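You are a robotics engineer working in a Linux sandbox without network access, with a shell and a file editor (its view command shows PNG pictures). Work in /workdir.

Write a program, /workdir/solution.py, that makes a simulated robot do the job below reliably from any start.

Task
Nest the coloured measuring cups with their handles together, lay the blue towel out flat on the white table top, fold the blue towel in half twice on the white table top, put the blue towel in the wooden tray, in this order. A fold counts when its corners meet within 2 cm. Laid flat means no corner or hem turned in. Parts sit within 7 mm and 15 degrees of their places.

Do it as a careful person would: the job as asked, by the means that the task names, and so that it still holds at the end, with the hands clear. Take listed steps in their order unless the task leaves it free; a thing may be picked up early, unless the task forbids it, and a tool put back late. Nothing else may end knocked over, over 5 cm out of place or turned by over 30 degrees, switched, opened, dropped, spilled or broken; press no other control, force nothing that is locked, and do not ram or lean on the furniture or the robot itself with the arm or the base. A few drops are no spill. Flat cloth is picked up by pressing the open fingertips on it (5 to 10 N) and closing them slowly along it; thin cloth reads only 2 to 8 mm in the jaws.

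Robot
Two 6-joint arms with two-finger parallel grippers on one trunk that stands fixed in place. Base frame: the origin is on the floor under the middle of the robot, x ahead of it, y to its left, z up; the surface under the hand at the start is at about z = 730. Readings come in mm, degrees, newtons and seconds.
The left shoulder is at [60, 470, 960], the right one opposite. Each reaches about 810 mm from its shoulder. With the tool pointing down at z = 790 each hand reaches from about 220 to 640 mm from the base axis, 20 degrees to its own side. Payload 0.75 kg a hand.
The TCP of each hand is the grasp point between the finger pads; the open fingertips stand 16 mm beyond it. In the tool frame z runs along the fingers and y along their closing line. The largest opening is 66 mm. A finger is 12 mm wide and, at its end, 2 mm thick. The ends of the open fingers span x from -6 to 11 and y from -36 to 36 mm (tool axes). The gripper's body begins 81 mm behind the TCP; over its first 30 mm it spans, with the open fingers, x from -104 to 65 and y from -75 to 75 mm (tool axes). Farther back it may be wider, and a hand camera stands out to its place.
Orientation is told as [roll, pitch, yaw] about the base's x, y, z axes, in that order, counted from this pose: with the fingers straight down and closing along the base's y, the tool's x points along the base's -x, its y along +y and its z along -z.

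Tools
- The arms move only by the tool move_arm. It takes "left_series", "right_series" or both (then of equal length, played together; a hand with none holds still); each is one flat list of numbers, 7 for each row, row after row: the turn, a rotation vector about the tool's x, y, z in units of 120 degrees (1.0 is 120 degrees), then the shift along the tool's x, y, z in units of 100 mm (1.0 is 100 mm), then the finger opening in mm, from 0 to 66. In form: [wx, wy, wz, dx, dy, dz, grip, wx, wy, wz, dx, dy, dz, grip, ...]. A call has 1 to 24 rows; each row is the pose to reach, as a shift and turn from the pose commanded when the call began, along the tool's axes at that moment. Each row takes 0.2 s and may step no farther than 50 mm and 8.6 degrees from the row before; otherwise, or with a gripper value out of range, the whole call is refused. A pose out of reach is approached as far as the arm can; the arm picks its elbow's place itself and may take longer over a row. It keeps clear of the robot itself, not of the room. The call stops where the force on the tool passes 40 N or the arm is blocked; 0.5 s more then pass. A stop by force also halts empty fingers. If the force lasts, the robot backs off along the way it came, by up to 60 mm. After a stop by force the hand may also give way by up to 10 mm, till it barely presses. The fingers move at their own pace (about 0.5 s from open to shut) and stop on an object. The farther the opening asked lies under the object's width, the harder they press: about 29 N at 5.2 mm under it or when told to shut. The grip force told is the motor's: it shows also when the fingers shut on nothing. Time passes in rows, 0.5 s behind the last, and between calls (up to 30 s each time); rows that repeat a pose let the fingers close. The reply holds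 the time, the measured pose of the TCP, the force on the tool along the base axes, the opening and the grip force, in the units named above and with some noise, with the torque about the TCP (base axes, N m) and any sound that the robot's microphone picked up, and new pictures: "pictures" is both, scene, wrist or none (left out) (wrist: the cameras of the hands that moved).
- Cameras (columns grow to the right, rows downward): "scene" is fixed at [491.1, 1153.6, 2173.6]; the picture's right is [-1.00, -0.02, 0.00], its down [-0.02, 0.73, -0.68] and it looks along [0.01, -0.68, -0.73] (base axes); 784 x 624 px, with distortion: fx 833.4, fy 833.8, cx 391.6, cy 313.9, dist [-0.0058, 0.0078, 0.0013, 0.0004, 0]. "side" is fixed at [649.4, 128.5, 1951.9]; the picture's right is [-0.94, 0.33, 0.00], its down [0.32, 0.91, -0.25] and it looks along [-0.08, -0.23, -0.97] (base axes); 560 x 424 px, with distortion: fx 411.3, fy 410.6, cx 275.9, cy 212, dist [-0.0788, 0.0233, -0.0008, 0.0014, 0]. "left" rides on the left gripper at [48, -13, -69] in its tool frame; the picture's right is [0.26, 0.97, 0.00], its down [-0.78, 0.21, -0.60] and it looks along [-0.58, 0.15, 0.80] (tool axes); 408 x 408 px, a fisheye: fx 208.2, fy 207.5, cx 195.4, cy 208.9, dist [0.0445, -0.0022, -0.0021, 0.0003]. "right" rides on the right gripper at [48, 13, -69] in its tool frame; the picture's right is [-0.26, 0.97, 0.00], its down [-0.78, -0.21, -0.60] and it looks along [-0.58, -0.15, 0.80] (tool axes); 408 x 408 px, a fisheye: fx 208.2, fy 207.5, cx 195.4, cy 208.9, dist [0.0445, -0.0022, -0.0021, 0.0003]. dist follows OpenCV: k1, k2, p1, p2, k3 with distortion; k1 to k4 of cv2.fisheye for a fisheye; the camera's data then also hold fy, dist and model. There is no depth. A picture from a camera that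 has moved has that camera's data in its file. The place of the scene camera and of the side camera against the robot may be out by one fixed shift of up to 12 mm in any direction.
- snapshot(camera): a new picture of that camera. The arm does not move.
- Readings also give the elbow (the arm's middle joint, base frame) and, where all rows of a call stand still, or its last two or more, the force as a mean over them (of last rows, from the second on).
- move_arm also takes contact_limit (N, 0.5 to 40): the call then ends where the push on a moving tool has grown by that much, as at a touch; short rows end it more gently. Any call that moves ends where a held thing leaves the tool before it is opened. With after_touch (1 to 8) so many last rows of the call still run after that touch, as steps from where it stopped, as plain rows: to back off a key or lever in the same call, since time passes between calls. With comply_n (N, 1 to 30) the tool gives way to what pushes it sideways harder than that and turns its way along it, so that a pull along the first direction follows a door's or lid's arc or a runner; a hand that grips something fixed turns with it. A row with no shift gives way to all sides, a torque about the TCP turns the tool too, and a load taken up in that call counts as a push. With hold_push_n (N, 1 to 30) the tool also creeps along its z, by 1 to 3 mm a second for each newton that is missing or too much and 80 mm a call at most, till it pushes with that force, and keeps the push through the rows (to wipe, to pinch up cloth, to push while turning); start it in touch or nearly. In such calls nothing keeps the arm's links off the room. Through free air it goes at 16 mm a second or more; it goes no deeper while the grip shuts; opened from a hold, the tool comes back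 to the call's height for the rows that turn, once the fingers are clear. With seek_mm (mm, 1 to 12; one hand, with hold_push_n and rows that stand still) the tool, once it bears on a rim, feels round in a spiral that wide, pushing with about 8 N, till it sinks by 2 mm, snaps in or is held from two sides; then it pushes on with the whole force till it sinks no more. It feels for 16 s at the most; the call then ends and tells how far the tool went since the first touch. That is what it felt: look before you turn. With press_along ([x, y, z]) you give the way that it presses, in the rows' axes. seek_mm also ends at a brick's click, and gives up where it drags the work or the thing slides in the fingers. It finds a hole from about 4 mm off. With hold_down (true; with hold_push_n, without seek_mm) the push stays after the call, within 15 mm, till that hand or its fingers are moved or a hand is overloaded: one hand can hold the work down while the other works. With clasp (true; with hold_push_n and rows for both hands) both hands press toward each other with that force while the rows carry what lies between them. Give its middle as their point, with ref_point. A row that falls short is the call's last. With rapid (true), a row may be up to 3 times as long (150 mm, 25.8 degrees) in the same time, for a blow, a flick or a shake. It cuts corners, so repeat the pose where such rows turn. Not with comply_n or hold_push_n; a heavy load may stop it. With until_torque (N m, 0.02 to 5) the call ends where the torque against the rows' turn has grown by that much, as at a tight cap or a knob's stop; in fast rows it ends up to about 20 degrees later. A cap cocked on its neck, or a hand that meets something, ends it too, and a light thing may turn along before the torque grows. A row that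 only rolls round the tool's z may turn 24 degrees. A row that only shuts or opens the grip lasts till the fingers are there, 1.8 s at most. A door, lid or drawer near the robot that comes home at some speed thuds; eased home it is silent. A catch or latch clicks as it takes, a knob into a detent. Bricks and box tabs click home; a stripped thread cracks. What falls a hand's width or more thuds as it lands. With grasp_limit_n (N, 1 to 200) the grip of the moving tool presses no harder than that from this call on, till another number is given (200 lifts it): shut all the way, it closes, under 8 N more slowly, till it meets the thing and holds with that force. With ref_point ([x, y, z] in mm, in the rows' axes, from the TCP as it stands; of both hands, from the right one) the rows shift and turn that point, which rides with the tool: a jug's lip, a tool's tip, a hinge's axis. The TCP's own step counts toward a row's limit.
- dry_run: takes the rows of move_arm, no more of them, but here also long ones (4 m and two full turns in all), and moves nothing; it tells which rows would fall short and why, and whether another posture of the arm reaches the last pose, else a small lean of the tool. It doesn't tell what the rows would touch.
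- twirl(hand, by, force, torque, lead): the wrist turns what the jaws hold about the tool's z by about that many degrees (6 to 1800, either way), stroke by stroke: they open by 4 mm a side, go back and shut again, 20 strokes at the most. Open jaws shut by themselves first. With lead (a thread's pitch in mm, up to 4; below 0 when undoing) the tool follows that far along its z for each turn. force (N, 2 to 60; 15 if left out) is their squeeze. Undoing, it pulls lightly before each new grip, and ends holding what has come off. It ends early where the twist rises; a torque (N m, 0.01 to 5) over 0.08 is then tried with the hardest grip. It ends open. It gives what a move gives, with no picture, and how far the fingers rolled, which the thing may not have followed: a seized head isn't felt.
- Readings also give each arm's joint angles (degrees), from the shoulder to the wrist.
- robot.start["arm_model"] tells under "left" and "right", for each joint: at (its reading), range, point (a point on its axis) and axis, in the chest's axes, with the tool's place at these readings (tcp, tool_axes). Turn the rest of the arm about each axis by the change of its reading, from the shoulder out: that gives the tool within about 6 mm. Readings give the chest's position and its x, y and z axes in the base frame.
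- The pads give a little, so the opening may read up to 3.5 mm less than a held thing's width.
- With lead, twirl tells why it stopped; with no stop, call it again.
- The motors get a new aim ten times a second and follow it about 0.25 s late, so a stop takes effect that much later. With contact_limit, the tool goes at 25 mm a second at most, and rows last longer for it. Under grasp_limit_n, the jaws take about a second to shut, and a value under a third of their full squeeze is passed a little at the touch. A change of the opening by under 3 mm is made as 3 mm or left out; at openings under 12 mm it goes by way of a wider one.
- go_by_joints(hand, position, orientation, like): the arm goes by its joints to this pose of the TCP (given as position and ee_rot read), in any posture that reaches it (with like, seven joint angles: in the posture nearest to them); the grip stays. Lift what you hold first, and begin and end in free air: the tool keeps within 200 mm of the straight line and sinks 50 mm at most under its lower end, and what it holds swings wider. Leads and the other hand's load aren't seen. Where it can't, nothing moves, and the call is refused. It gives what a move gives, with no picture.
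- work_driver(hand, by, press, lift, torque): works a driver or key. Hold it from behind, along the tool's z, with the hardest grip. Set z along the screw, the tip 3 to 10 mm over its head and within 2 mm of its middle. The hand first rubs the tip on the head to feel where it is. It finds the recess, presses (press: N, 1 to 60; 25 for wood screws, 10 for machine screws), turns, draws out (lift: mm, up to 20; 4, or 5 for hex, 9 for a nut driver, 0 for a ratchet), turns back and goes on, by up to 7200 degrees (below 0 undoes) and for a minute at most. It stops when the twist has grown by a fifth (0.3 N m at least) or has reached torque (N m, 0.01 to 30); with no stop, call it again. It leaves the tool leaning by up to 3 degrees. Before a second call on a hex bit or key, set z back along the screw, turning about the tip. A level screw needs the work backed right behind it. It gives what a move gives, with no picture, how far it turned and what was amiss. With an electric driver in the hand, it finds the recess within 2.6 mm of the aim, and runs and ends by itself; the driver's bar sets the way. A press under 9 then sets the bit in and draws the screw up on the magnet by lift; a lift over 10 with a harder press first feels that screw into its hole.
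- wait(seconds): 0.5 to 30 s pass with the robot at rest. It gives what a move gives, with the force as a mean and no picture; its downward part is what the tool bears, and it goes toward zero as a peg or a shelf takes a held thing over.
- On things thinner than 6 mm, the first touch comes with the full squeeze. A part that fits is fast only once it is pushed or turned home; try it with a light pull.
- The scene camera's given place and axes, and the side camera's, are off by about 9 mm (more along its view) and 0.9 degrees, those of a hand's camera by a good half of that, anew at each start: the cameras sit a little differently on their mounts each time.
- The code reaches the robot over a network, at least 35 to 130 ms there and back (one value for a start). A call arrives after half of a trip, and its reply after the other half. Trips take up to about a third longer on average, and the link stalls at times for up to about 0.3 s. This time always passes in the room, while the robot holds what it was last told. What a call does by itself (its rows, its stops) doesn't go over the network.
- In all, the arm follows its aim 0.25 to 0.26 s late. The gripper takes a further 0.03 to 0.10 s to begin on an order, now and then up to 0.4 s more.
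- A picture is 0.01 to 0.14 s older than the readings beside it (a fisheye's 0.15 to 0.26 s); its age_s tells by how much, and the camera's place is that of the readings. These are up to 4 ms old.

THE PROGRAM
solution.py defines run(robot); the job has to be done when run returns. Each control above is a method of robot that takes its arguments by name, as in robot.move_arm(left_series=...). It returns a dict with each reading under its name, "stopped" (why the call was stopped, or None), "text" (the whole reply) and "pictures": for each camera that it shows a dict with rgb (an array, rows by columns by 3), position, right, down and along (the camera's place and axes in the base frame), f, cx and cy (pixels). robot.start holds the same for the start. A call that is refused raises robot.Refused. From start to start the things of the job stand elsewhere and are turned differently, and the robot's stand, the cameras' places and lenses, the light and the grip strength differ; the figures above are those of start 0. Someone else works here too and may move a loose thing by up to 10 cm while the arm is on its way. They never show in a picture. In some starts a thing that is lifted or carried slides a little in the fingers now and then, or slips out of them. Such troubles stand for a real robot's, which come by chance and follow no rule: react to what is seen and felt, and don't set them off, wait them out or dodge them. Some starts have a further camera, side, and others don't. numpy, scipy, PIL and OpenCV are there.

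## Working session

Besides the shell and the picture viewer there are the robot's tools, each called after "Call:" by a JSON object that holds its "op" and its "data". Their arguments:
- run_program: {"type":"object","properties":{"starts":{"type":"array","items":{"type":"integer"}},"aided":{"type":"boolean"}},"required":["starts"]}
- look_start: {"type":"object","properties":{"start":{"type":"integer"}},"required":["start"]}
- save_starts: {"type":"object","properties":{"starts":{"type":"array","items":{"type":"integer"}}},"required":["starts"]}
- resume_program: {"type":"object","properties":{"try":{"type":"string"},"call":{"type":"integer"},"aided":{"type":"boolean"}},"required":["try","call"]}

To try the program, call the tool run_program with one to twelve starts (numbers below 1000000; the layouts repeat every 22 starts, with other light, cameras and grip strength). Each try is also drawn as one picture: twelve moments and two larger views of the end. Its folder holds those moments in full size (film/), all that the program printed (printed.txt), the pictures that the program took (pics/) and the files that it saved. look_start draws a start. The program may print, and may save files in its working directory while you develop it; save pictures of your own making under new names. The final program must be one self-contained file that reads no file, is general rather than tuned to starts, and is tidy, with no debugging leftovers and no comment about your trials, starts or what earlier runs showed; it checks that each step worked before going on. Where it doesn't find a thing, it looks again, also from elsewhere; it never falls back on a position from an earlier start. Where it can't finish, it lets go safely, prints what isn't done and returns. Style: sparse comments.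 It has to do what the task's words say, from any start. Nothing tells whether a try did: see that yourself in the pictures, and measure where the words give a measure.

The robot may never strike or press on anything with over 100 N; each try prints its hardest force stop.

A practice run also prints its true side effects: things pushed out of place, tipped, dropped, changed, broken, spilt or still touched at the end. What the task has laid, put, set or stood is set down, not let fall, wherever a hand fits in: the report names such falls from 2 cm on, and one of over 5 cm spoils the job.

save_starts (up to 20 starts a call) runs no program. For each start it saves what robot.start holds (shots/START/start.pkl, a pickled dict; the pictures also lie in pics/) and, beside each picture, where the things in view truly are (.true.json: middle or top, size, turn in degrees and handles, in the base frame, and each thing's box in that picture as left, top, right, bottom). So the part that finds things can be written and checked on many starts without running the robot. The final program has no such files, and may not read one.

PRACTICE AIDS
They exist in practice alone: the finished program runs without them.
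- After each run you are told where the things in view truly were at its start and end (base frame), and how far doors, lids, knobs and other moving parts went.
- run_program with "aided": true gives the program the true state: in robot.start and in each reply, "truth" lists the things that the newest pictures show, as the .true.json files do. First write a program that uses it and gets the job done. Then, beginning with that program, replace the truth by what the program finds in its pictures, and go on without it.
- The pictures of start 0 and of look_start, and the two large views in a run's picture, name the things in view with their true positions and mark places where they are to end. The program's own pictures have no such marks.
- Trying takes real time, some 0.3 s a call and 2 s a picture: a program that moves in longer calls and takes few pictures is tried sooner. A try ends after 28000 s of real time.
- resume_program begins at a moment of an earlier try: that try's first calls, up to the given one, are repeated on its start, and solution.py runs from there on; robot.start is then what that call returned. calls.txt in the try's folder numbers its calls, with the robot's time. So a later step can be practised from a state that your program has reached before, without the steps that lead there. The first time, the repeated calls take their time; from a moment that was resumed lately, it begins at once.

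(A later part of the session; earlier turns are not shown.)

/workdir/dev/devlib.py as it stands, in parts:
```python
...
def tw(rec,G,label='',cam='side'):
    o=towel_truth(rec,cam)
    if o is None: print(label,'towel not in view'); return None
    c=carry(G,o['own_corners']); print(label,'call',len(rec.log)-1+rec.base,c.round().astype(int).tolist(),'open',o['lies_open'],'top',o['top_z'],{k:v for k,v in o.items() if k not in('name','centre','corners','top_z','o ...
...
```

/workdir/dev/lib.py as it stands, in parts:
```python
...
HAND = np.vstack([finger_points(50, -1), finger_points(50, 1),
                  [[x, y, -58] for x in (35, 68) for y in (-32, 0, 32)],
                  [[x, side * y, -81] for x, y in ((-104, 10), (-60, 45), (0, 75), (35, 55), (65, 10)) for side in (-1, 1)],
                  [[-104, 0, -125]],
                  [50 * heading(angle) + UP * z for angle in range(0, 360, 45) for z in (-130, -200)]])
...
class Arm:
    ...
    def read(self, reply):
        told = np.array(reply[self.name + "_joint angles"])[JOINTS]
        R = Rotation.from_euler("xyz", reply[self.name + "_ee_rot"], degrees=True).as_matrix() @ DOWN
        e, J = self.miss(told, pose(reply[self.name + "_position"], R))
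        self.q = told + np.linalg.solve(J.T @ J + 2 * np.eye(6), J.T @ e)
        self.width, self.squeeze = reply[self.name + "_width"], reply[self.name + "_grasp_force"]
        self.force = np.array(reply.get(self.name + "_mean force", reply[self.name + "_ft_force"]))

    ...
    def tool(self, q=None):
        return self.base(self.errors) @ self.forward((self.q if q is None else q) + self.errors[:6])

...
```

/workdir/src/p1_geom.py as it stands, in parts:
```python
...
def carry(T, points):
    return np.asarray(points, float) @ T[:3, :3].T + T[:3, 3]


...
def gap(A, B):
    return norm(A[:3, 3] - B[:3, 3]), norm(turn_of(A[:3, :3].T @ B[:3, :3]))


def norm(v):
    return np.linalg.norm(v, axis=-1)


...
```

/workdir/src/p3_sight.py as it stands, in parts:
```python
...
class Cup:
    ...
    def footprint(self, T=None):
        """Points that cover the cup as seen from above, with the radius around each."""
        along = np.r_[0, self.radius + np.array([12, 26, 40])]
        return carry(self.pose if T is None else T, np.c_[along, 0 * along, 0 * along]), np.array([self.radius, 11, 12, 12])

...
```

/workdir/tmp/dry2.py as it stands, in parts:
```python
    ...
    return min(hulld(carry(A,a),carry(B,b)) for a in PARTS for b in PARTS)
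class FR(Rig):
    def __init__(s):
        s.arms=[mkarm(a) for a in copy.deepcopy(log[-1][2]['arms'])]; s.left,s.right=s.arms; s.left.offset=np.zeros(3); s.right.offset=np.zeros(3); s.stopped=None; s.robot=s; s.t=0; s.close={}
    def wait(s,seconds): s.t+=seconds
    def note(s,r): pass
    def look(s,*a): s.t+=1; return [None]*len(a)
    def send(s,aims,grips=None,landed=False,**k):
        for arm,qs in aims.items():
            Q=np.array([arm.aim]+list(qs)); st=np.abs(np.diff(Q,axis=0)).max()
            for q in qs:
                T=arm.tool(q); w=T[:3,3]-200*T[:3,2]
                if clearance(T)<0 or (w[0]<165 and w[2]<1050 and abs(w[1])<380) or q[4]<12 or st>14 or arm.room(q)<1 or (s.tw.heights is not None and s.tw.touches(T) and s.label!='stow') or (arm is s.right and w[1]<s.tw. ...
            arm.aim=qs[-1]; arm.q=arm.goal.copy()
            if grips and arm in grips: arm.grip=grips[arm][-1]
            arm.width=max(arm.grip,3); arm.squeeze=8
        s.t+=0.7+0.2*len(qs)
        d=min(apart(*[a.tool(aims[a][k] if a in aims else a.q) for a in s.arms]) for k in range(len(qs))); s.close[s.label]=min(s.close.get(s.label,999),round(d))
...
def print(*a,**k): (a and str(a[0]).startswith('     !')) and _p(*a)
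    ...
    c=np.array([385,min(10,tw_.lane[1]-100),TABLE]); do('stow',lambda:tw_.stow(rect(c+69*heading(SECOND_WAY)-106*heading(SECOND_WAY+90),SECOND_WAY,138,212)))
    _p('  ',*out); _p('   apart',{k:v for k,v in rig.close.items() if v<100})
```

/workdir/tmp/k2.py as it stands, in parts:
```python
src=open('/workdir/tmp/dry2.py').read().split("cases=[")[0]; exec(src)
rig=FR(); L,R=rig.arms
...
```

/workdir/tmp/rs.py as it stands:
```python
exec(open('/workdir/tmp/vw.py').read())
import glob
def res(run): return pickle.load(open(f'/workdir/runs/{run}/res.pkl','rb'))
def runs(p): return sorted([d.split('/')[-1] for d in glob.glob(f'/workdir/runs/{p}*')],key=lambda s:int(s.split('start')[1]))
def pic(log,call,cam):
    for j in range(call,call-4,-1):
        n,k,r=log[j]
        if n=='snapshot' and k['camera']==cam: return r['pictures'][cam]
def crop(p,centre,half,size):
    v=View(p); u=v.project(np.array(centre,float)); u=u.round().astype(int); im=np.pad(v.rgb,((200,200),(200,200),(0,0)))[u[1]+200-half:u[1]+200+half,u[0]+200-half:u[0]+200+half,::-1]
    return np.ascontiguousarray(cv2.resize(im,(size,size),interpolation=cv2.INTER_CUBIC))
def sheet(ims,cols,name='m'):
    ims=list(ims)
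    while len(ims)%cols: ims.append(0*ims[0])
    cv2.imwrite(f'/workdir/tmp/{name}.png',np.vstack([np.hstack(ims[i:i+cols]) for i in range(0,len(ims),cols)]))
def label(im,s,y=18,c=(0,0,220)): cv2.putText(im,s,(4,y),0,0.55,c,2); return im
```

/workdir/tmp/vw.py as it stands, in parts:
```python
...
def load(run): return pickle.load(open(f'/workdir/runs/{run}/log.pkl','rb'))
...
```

```bash
cd /workdir && python3 - <<'E'
s=open('tmp/dry2.py').read()
if 'cupgap' not in s:
    s=s.replace("            arm.aim=qs[-1];","            s.gap[s.label]=min(s.gap.get(s.label,99),*[cupgap(arm.tool(q),s.tw.cups) for q in qs])\n            arm.aim=qs[-1];").replace("s.close={}","s.close={}; s.gap={}")
    s=s.replace("class FR(Rig):","def cupgap(T,cups):\n    P=carry(T,HAND); return round(min(np.maximum(norm((P-p)[:,:2])-r,P[:,2]-c.foot-c.height).min() for c in cups for p,r in zip(*c.footprint())))\nclass FR(Rig):")
    s=s.replace("if v<100})","if v<100},'cups',{k:v for k,v in rig.gap.items() if v<40})")
open('tmp/dry2.py','w').write(s)
E
python3 tmp/dry2.py 2>&1 | cut -c1-200 | grep  "apart\|=="; grep -a "^##" runs/055_start7*/dbg.txt | grep -a "## F" | cut -c1-30 | head -3; python3 - <<'E'
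import pickle,glob,numpy as np
for f in sorted(glob.glob('/workdir/runs/055_*/state.pkl')):
    d=pickle.load(open(f,'rb')); T=d['cups'][0]['pose']; print(f[-17:-10],T[:2,3].round(),round(np.degrees(np.arctan2(T[1,0],T[0,0]))),end=' | ')
E
```

```text
== 255 (420, 240) (555, -499, -3) mid -98.0 site (array([440., -75., 730.]), 0)
   apart {'scan': 39, 'fold1': 33, 'fold2': 10} cups {'rough1': 25, 'near': 7, 'far': 34}
== 205 (410, 280) (493, -441, 8) mid -55.0 site (array([430., -65., 730.]), 0)
   apart {'scan': 37, 'fold1': 26, 'fold2': 10} cups {'rough1': 32, 'near': 19}
== 255 (410, 180) (458, -545, 1) mid -130.0 site (array([ 440., -110.,  730.]), -4)
   apart {'scan': 42, 'fold1': 37, 'fold2': 9} cups {'rough1': 13, 'rough2': 36, 'near': 6, 'far': 38, 'fold2': 35}
== 255 (520, 180) (458, -545, 1) mid -130.0 site (array([ 460., -115.,  730.]), -12)
   apart {'scan': 41, 'fold1': 37, 'fold2': 9} cups {'rough1': 7, 'rough2': 13, 'near': 8, 'views': 23, 'fold2': 7}
== 155 (450, 230) (431, -489, 11) mid -89.0 site (array([420., -75., 730.]), -4)
   apart {'scan': 35, 'fold1': 26, 'fold2': 10} cups {'rough1': 9, 'rough2': 37, 'near': 8, 'far': 16, 'views': 33, 'pat': 19}
== 205 (410, 280) (369, -520, 5) mid -87.0 site (array([420., -75., 730.]), -4)
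   apart {'scan': 35, 'fold1': 26, 'fold2': 10} cups {'near': 28}
== 205 (410, 280) (484, -560, -6) mid -90.0 site (array([420., -75., 730.]), -4)
   apart {'scan': 35, 'fold1': 27, 'fold2': 10} cups {'near': 28}
runs/055_start70/dbg.txt:## F5
runs/055_start70/dbg.txt:## F8
runs/055_start70/dbg.txt:## F1
start64 [410. 239.] -1 | start65 [411. 280.] -1 | start66 [438. 239.] 94 | start67 [412. 290.] 31 | start68 [410. 282.] -1 | start70 [413. 279.] 62 | start71 [409. 228.] -2 | start72 [421. 282.] 57 | start73 [413. 281.] 0 | start74 [431. 280.] -1 | start75 [412. 280.] 60 | 
```

Call:
{"op": "run_program", "data": {"starts": [69,76], "aided": true}}

```text
start 69: the program ran to its end; ended at 1752 s after 1140 calls; force stops 0; side effects: checked towel is still touched; picture: runs/073_start69/film.png
truly, at the start (base frame, mm): plastic measure middle [592.0, 128.0, 753.0], turned 1.0 degrees; plastic measure middle [626.0, -2.0, 753.0], turned 3.0 degrees; plastic measure middle [421.0, 209.0, 753.0], turned -175.0 degrees; plastic measure middle [406.0, 92.0, 752.0], turned -167.0 degrees; plastic measure middle [699.0, 264.0, 752.0], turned 150.0 degrees; plastic measure middle [444.0, -9.0, 752.0], turned 8.0 degrees; plastic measure middle [330.0, -128.0, 751.0], turned -80.0 degrees; blue towel middle [453.0, -268.0, 761.0], its own corners [[500.0, -259.0, 731.0], [437.0, -385.0, 731.0], [483.0, -346.0, 794.0], [438.0, -138.0, 731.0]], 18% lying open; white table top top [595.0, -190.0, 730.0], turned 90.0 degrees; wooden tray top [548.0, -504.0, 736.0], turned -93.0 degrees
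truly, at the end (base frame, mm): plastic measure middle [433.0, 230.0, 753.0], turned 0.0 degrees; plastic measure middle [434.0, 230.0, 757.0], turned 1.0 degrees; plastic measure middle [435.0, 229.0, 761.0], turned 2.0 degrees; plastic measure middle [434.0, 228.0, 764.0], turned 0.0 degrees; plastic measure middle [432.0, 229.0, 768.0], turned 0.0 degrees; plastic measure middle [433.0, 229.0, 771.0], turned 1.0 degrees; plastic measure middle [433.0, 232.0, 775.0], turned 0.0 degrees; blue towel middle [445.0, -111.0, 761.0], its own corners [[310.0, -324.0, 731.0], [329.0, 112.0, 731.0], [520.0, 106.0, 810.0], [531.0, -327.0, 807.0]], 70% lying open; white table top top [595.0, -190.0, 730.0], turned 90.0 degrees; wooden tray top [548.0, -504.0, 736.0], turned -93.0 degrees; wooden tray middle [548.0, -504.0, 745.0], turned -93.0 degrees
N481/0 t r F78 F85 r !nch_missed_t !_stopped:_st F146 !_stopped:_st t t r r r r F6 P8+ h9- t t r r r F15 P9- TIMEOUT

start 76: the program ran to its end; ended at 1751 s after 1092 calls; force stops 0; side effects: none; picture: runs/073_start76/film.png
truly, at the start (base frame, mm): plastic measure middle [520.0, 108.0, 753.0], turned -5.0 degrees; plastic measure middle [600.0, -63.0, 753.0], turned -29.0 degrees; plastic measure middle [303.0, 257.0, 753.0], turned 147.0 degrees; plastic measure middle [307.0, 101.0, 752.0], turned -156.0 degrees; plastic measure middle [599.0, 237.0, 752.0], turned 14.0 degrees; plastic measure middle [367.0, -30.0, 752.0], turned 150.0 degrees; plastic measure middle [246.0, 1.0, 751.0], turned 13.0 degrees; blue towel middle [434.0, -270.0, 759.0], its own corners [[482.0, -263.0, 731.0], [426.0, -396.0, 731.0], [498.0, -327.0, 743.0], [401.0, -126.0, 731.0]], 19% lying open;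 white table top top [545.0, -190.0, 730.0], turned 90.0 degrees; wooden tray top [468.0, -540.0, 736.0], turned -96.0 degrees; wooden tray middle [468.0, -540.0, 745.0], turned -96.0 degrees
truly, at the end (base frame, mm): plastic measure middle [467.0, 245.0, 753.0], turned 30.0 degrees; plastic measure middle [467.0, 246.0, 757.0], turned 30.0 degrees; plastic measure middle [466.0, 246.0, 761.0], turned 34.0 degrees; plastic measure middle [467.0, 242.0, 764.0], turned 32.0 degrees; plastic measure middle [468.0, 241.0, 768.0], turned 31.0 degrees; plastic measure middle [470.0, 240.0, 771.0], turned 23.0 degrees; plastic measure middle [469.0, 245.0, 775.0], turned 30.0 degrees; blue towel middle [448.0, -123.0, 733.0], its own corners [[326.0, -348.0, 734.0], [339.0, 68.0, 731.0], [504.0, 97.0, 744.0], [481.0, -316.0, 744.0]], 76% lying open; white table top top [545.0, -190.0, 730.0], turned 90.0 degrees; wooden tray top [468.0, -540.0, 736.0], turned -96.0 degrees; wooden tray middle [468.0, -540.0, 745.0], turned -96.0 degrees
truly, parts that move: second window handle turns from 0 (shut) to 90 (open) degrees: 0 at the start, 0 to 0 on the way, 0 at the end
N341/0 t t t t t r r r !nch_missed_t r r r F108 r F6 P5+ h11+ q25+ s39-- t t t !_stopped:_st t t TIMEOUT
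```

```bash
cd /workdir; cat tmp/sq.py; for r in 69 76; do echo == $r; awk '/^## N/{p=1}p' runs/073_start$r/dbg.txt | grep -a "^##\|STOP\|wall" | cut -c1-190; done
```

```text
exec(open('/workdir/tmp/rs.py').read())
ims=[]
for r in sys.argv[1:]:
    r,*rng=r.split(':'); R=res(r); G=gauge(r); log=load(r); VV=views_of(log); S=[x for x in R if x['label'] in('scan','end','hem')]
    if rng: S=S[int(rng[0]):int(rng[1])]
    for n,s in enumerate(S):
        V=[balance(v) for v in VV if v.j<=s['call']][-4 if s['label']=='scan' else -2:]; ch=Chart(V); o=s.get('truth') or s['o']
        ims.append(label(cv2.resize(draw(ch,V,o and carry(G,o['own_corners']),xr=(720,170),yr=(260,-440)),(308,242),interpolation=cv2.INTER_AREA),f"{r[9:]} {s['label']} {s.get('used') or ''} {s['t']:.0f} {s.get('score',0) and round(s['score'],2) or ''}"))
sheet(ims[:25],5)
== 69
## N481/0 339 481 open 0.18 top 814.0 sides (141, 87, 222, 136) diag (109, 247) [[500, -259, 731], [437, -385, 731], [483, -346, 794], [438, -138, 731]]
## t 370 537 open 0.36 top 849.0 sides (183, 157, 253, 228) diag (32, 399) [[331, -143, 731], [339, -312, 800], [346, -171, 731], [383, 79, 731]]
STOP stopped in row 11 (left hand): the held thing left the tool;
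STOP stopped (left hand): the held thing left the tool; the comma
STOP stopped in row 11 (right hand): the held thing left the tool
STOP stopped (right hand): the held thing left the tool; the comm
## r 460 671 open 0.64 top 784.0 sides (318, 213, 306, 102) diag (322, 366) [[453, 36, 731], [329, -257, 737], [541, -274, 733], [554, 32, 744]]
## F78 486 713 open 0.85 top 757.0 sides (298, 293, 366, 247) diag (394, 454) [[286, 50, 731], [257, -247, 735], [550, -243, 732], [522, 122, 744]]
STOP stopped in row 11 (right hand): the held thing left the tool
STOP stopped (right hand): the held thing left the tool; the comm
STOP stopped (left hand): the held thing left the tool; the comma
## F85 513 756 open 0.86 top 752.0 sides (293, 283, 366, 250) diag (394, 446) [[295, 64, 731], [270, -228, 733], [553, -234, 732], [535, 131, 744]]
## r 539 796 open 0.89 top 760.0 sides (432, 290, 382, 250) diag (507, 466) [[329, 131, 731], [310, -301, 735], [600, -298, 731], [574, 83, 731]]
## !nch_missed_t 548 815 open 0.93 top 752.0 sides (434, 268, 395, 267) diag (516, 469) [[323, 132, 730], [311, -302, 731], [579, -316, 731], [585, 79, 731]]
STOP stopped in row 6 (right hand): the held thing left the tool;
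STOP stopped in row 4 (left hand): the held thing left the tool; 
## !_stopped:_st 572 845 open 0.9 top 802.0 sides (427, 233, 425, 285) diag (513, 481) [[317, 119, 731], [332, -306, 766], [561, -332, 731], [601, 91, 731]]
STOP stopped in row 11 (right hand): the held thing left the tool
STOP stopped (left hand): the held thing left the tool; the comma
## F146 615 905 open 0.85 top 750.0 sides (429, 150, 410, 270) diag (517, 407) [[280, 151, 731], [354, -272, 731], [496, -319, 731], [543, 88, 731]]
STOP stopped in row 3 (left hand): the held thing left the tool; 
## !_stopped:_st 632 932 open 0.15 top 1064.0 sides (245, 228, 336, 92) diag (377, 185) [[390, -128, 731], [317, -345, 817], [321, -327, 1044], [312, -175, 745]]
## t 661 987 open 0.2 top 823.0 sides (77, 218, 157, 48) diag (141, 80) [[362, -58, 731], [371, -134, 733], [337, 81, 732], [319, -74, 745]]
STOP stopped in row 11 (right hand): the held thing left the tool
## t 692 1044 open 0.39 top 851.0 sides (334, 122, 316, 123) diag (434, 211) [[352, 84, 743], [376, -249, 731], [373, -345, 807], [367, -38, 734]]
## r 751 1129 open 0.79 top 753.0 sides (427, 169, 406, 184) diag (480, 423) [[542, 95, 741], [534, -332, 733], [366, -351, 731], [363, 54, 753]]
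STOP stopped in row 11 (right hand): the held thing left the tool
## r 778 1169 open 0.67 top 763.0 sides (412, 148, 410, 149) diag (465, 407) [[553, 99, 755], [519, -312, 757], [374, -329, 731], [405, 79, 754]]
## r 805 1217 open 0.52 top 774.0 sides (377, 155, 418, 118) diag (435, 403) [[503, 92, 754], [594, -273, 734], [454, -340, 731], [387, 72, 752]]
## r 831 1256 open 0.85 top 756.0 sides (428, 218, 415, 235) diag (487, 469) [[327, 125, 736], [324, -303, 731], [542, -312, 734], [560, 102, 756]]
STOP stopped in row 11 (left hand): the held thing left the tool;
## F6 860 1306 open 1.0 top 738.0 sides (434, 297, 432, 294) diag (529, 520) [[275, 155, 734], [256, -279, 731], [553, -295, 731], [568, 137, 731]]
## P8 876 1330 open 1.0 top 737.0 sides (433, 297, 437, 293) diag (530, 521) [[275, 154, 734], [258, -279, 731], [554, -297, 731], [568, 140, 731]]
## h9 900 1371 open 0.52 top 743.0 sides (8, 298, 9, 294) diag (303, 289) [[545, 52, 737], [545, 47, 731], [589, -248, 731], [589, -239, 732]]
## t 916 1405 open 0.29 top 819.0 sides (44, 261, 77, 239) diag (294, 213) [[431, 55, 733], [390, 38, 731], [288, -202, 733], [359, -173, 731]]
STOP stopped in row 11 (right hand): the held thing left the tool
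## t 947 1462 open 0.33 top 853.0 sides (322, 132, 251, 203) diag (439, 159) [[357, -348, 805], [304, -37, 739], [353, 85, 731], [405, -160, 747]]
STOP stopped in row 11 (right hand): the held thing left the tool
## r 1016 1560 open 0.8 top 764.0 sides (391, 185, 402, 207) diag (459, 425) [[549, -320, 731], [521, 70, 734], [337, 87, 735], [342, -315, 731]]
## r 1042 1603 open 0.66 top 772.0 sides (393, 163, 406, 146) diag (437, 419) [[546, -295, 731], [547, 97, 762], [387, 112, 735], [400, -294, 731]]
## r 1068 1644 open 0.82 top 754.0 sides (432, 213, 414, 184) diag (484, 449) [[356, -342, 731], [325, 89, 732], [537, 107, 742], [537, -307, 732]]
## F15 1095 1688 open 1.0 top 747.0 sides (436, 292, 419, 284) diag (526, 505) [[253, -282, 731], [275, 153, 731], [567, 140, 731], [537, -278, 747]]
## P9 1111 1711 open 1.0 top 748.0 sides (437, 294, 428, 288) diag (530, 511) [[255, -283, 731], [277, 153, 731], [571, 143, 731], [542, -284, 748]]
STOP stopped in row 11 (right hand): the held thing left the tool
STOP stopped (right hand): the held thing left the tool; the comm
wall 3067 pics 131 sim 1752
== 76
## N341/0 243 341 open 0.19 top 813.0 sides (144, 100, 224, 159) diag (67, 271) [[482, -263, 731], [426, -396, 731], [498, -327, 743], [401, -126, 731]]
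STOP stopped in row 11 (right hand): the held thing left the tool
## t 275 396 open 0.43 top 834.0 sides (309, 125, 179, 64) diag (192, 304) [[387, 58, 738], [341, -248, 737], [327, -124, 731], [323, 55, 731]]
## t 310 459 open 0.3 top 834.0 sides (159, 64, 298, 126) diag (187, 282) [[353, -146, 765], [368, 9, 731], [309, 34, 737], [305, -258, 797]]
## t 338 507 open 0.29 top 850.0 sides (329, 60, 281, 94) diag (358, 247) [[387, 80, 731], [321, -240, 770], [334, -261, 825], [331, 4, 731]]
## t 368 564 open 0.33 top 844.0 sides (343, 44, 221, 172) diag (365, 193) [[349, -320, 795], [369, 20, 754], [403, 35, 731], [303, -161, 747]]
## t 427 658 open 0.43 top 853.0 sides (280, 164, 270, 87) diag (338, 252) [[335, -309, 783], [410, -42, 743], [257, 16, 731], [272, -251, 766]]
STOP stopped in row 5 (right hand): the held thing left the tool;
## r 499 765 open 0.49 top 770.0 sides (323, 209, 311, 70) diag (352, 259) [[546, -255, 731], [531, 68, 731], [327, 21, 731], [555, -189, 754]]
STOP stopped in row 9 (right hand): the held thing left the tool;
## r 527 815 open 0.52 top 765.0 sides (311, 202, 301, 76) diag (335, 242) [[544, -237, 731], [519, 73, 743], [325, 17, 731], [566, -164, 731]]
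STOP stopped in row 11 (right hand): the held thing left the tool
STOP stopped (right hand): the held thing left the tool; the comm
## r 556 861 open 0.48 top 762.0 sides (346, 128, 415, 69) diag (355, 414) [[530, -256, 733], [536, 90, 738], [409, 78, 731], [514, -323, 736]]
STOP stopped in row 11 (right hand): the held thing left the tool
STOP stopped (right hand): the held thing left the tool; the comm
## !nch_missed_t 566 886 open 0.48 top 760.0 sides (355, 129, 423, 58) diag (367, 413) [[526, -267, 733], [537, 88, 737], [408, 80, 730], [529, -325, 738]]
## r 603 939 open 0.51 top 766.0 sides (339, 156, 411, 207) diag (393, 284) [[534, -289, 734], [415, 28, 733], [551, 104, 733], [332, -244, 737]]
STOP stopped in row 11 (right hand): the held thing left the tool
## r 632 990 open 0.73 top 770.0 sides (423, 121, 409, 198) diag (442, 445) [[336, -303, 736], [393, 116, 731], [513, 102, 735], [534, -306, 735]]
## r 658 1032 open 0.75 top 756.0 sides (432, 119, 418, 211) diag (451, 457) [[535, -341, 735], [516, 91, 734], [397, 88, 731], [325, -324, 734]]
STOP stopped in row 11 (left hand): the held thing left the tool;
## F108 687 1079 open 0.87 top 759.0 sides (431, 181, 432, 296) diag (464, 514) [[543, -284, 731], [543, 147, 740], [362, 143, 731], [247, -273, 734]]
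## r 714 1122 open 0.81 top 765.0 sides (419, 244, 426, 207) diag (480, 477) [[550, -327, 731], [568, 92, 731], [324, 97, 734], [343, -329, 738]]
## F6 741 1166 open 1.0 top 737.0 sides (432, 297, 435, 293) diag (527, 521) [[539, -304, 731], [579, 126, 736], [284, 157, 732], [247, -276, 734]]
## P5 757 1190 open 1.0 top 737.0 sides (433, 297, 435, 292) diag (526, 522) [[538, -304, 731], [579, 127, 735], [284, 157, 732], [247, -276, 734]]
## h11 781 1234 open 0.51 top 747.0 sides (11, 296, 6, 294) diag (299, 292) [[580, -250, 732], [589, -246, 737], [544, 47, 733], [542, 42, 731]]
## q25 829 1312 open 0.27 top 753.0 sides (25, 14, 9, 20) diag (16, 7) [[359, -7, 731], [383, 1, 731], [372, -1, 739], [378, -3, 733]]
## s39- 862 1370 open 0.27 top 769.0 sides (29, 15, 15, 27) diag (39, 3) [[576, -446, 753], [583, -469, 737], [584, -483, 742], [581, -469, 739]]
## t 887 1414 open 0.22 top 832.0 sides (113, 89, 44, 44) diag (82, 80) [[438, -179, 731], [327, -158, 731], [379, -215, 776], [398, -194, 742]]
STOP stopped in row 11 (right hand): the held thing left the tool
## t 916 1465 open 0.19 top 818.0 sides (112, 70, 36, 46) diag (81, 87) [[269, -149, 731], [371, -102, 733], [306, -78, 742], [284, -106, 738]]
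## t 944 1516 open 0.38 top 838.0 sides (304, 71, 338, 54) diag (344, 309) [[353, 43, 731], [271, -250, 733], [322, -300, 736], [405, 28, 731]]
STOP stopped in row 9 (right hand): the held thing left the tool;
## !_stopped:_st 998 1594 open 0.15 top 823.0 sides (70, 75, 65, 53) diag (107, 56) [[308, 0, 731], [349, -29, 780], [399, -57, 731], [361, -4, 731]]
## t 1022 1640 open 0.35 top 834.0 sides (242, 105, 392, 76) diag (322, 305) [[394, 38, 731], [289, -180, 733], [329, -277, 731], [377, 112, 731]]
## t 1051 1692 open 0.35 top 850.0 sides (148, 20, 312, 167) diag (151, 310) [[321, -149, 734], [334, -2, 731], [353, -1, 736], [320, -306, 792]]
STOP stopped in row 11 (left hand): the held thing left the tool;
wall 3425 pics 147 sim 1751
```

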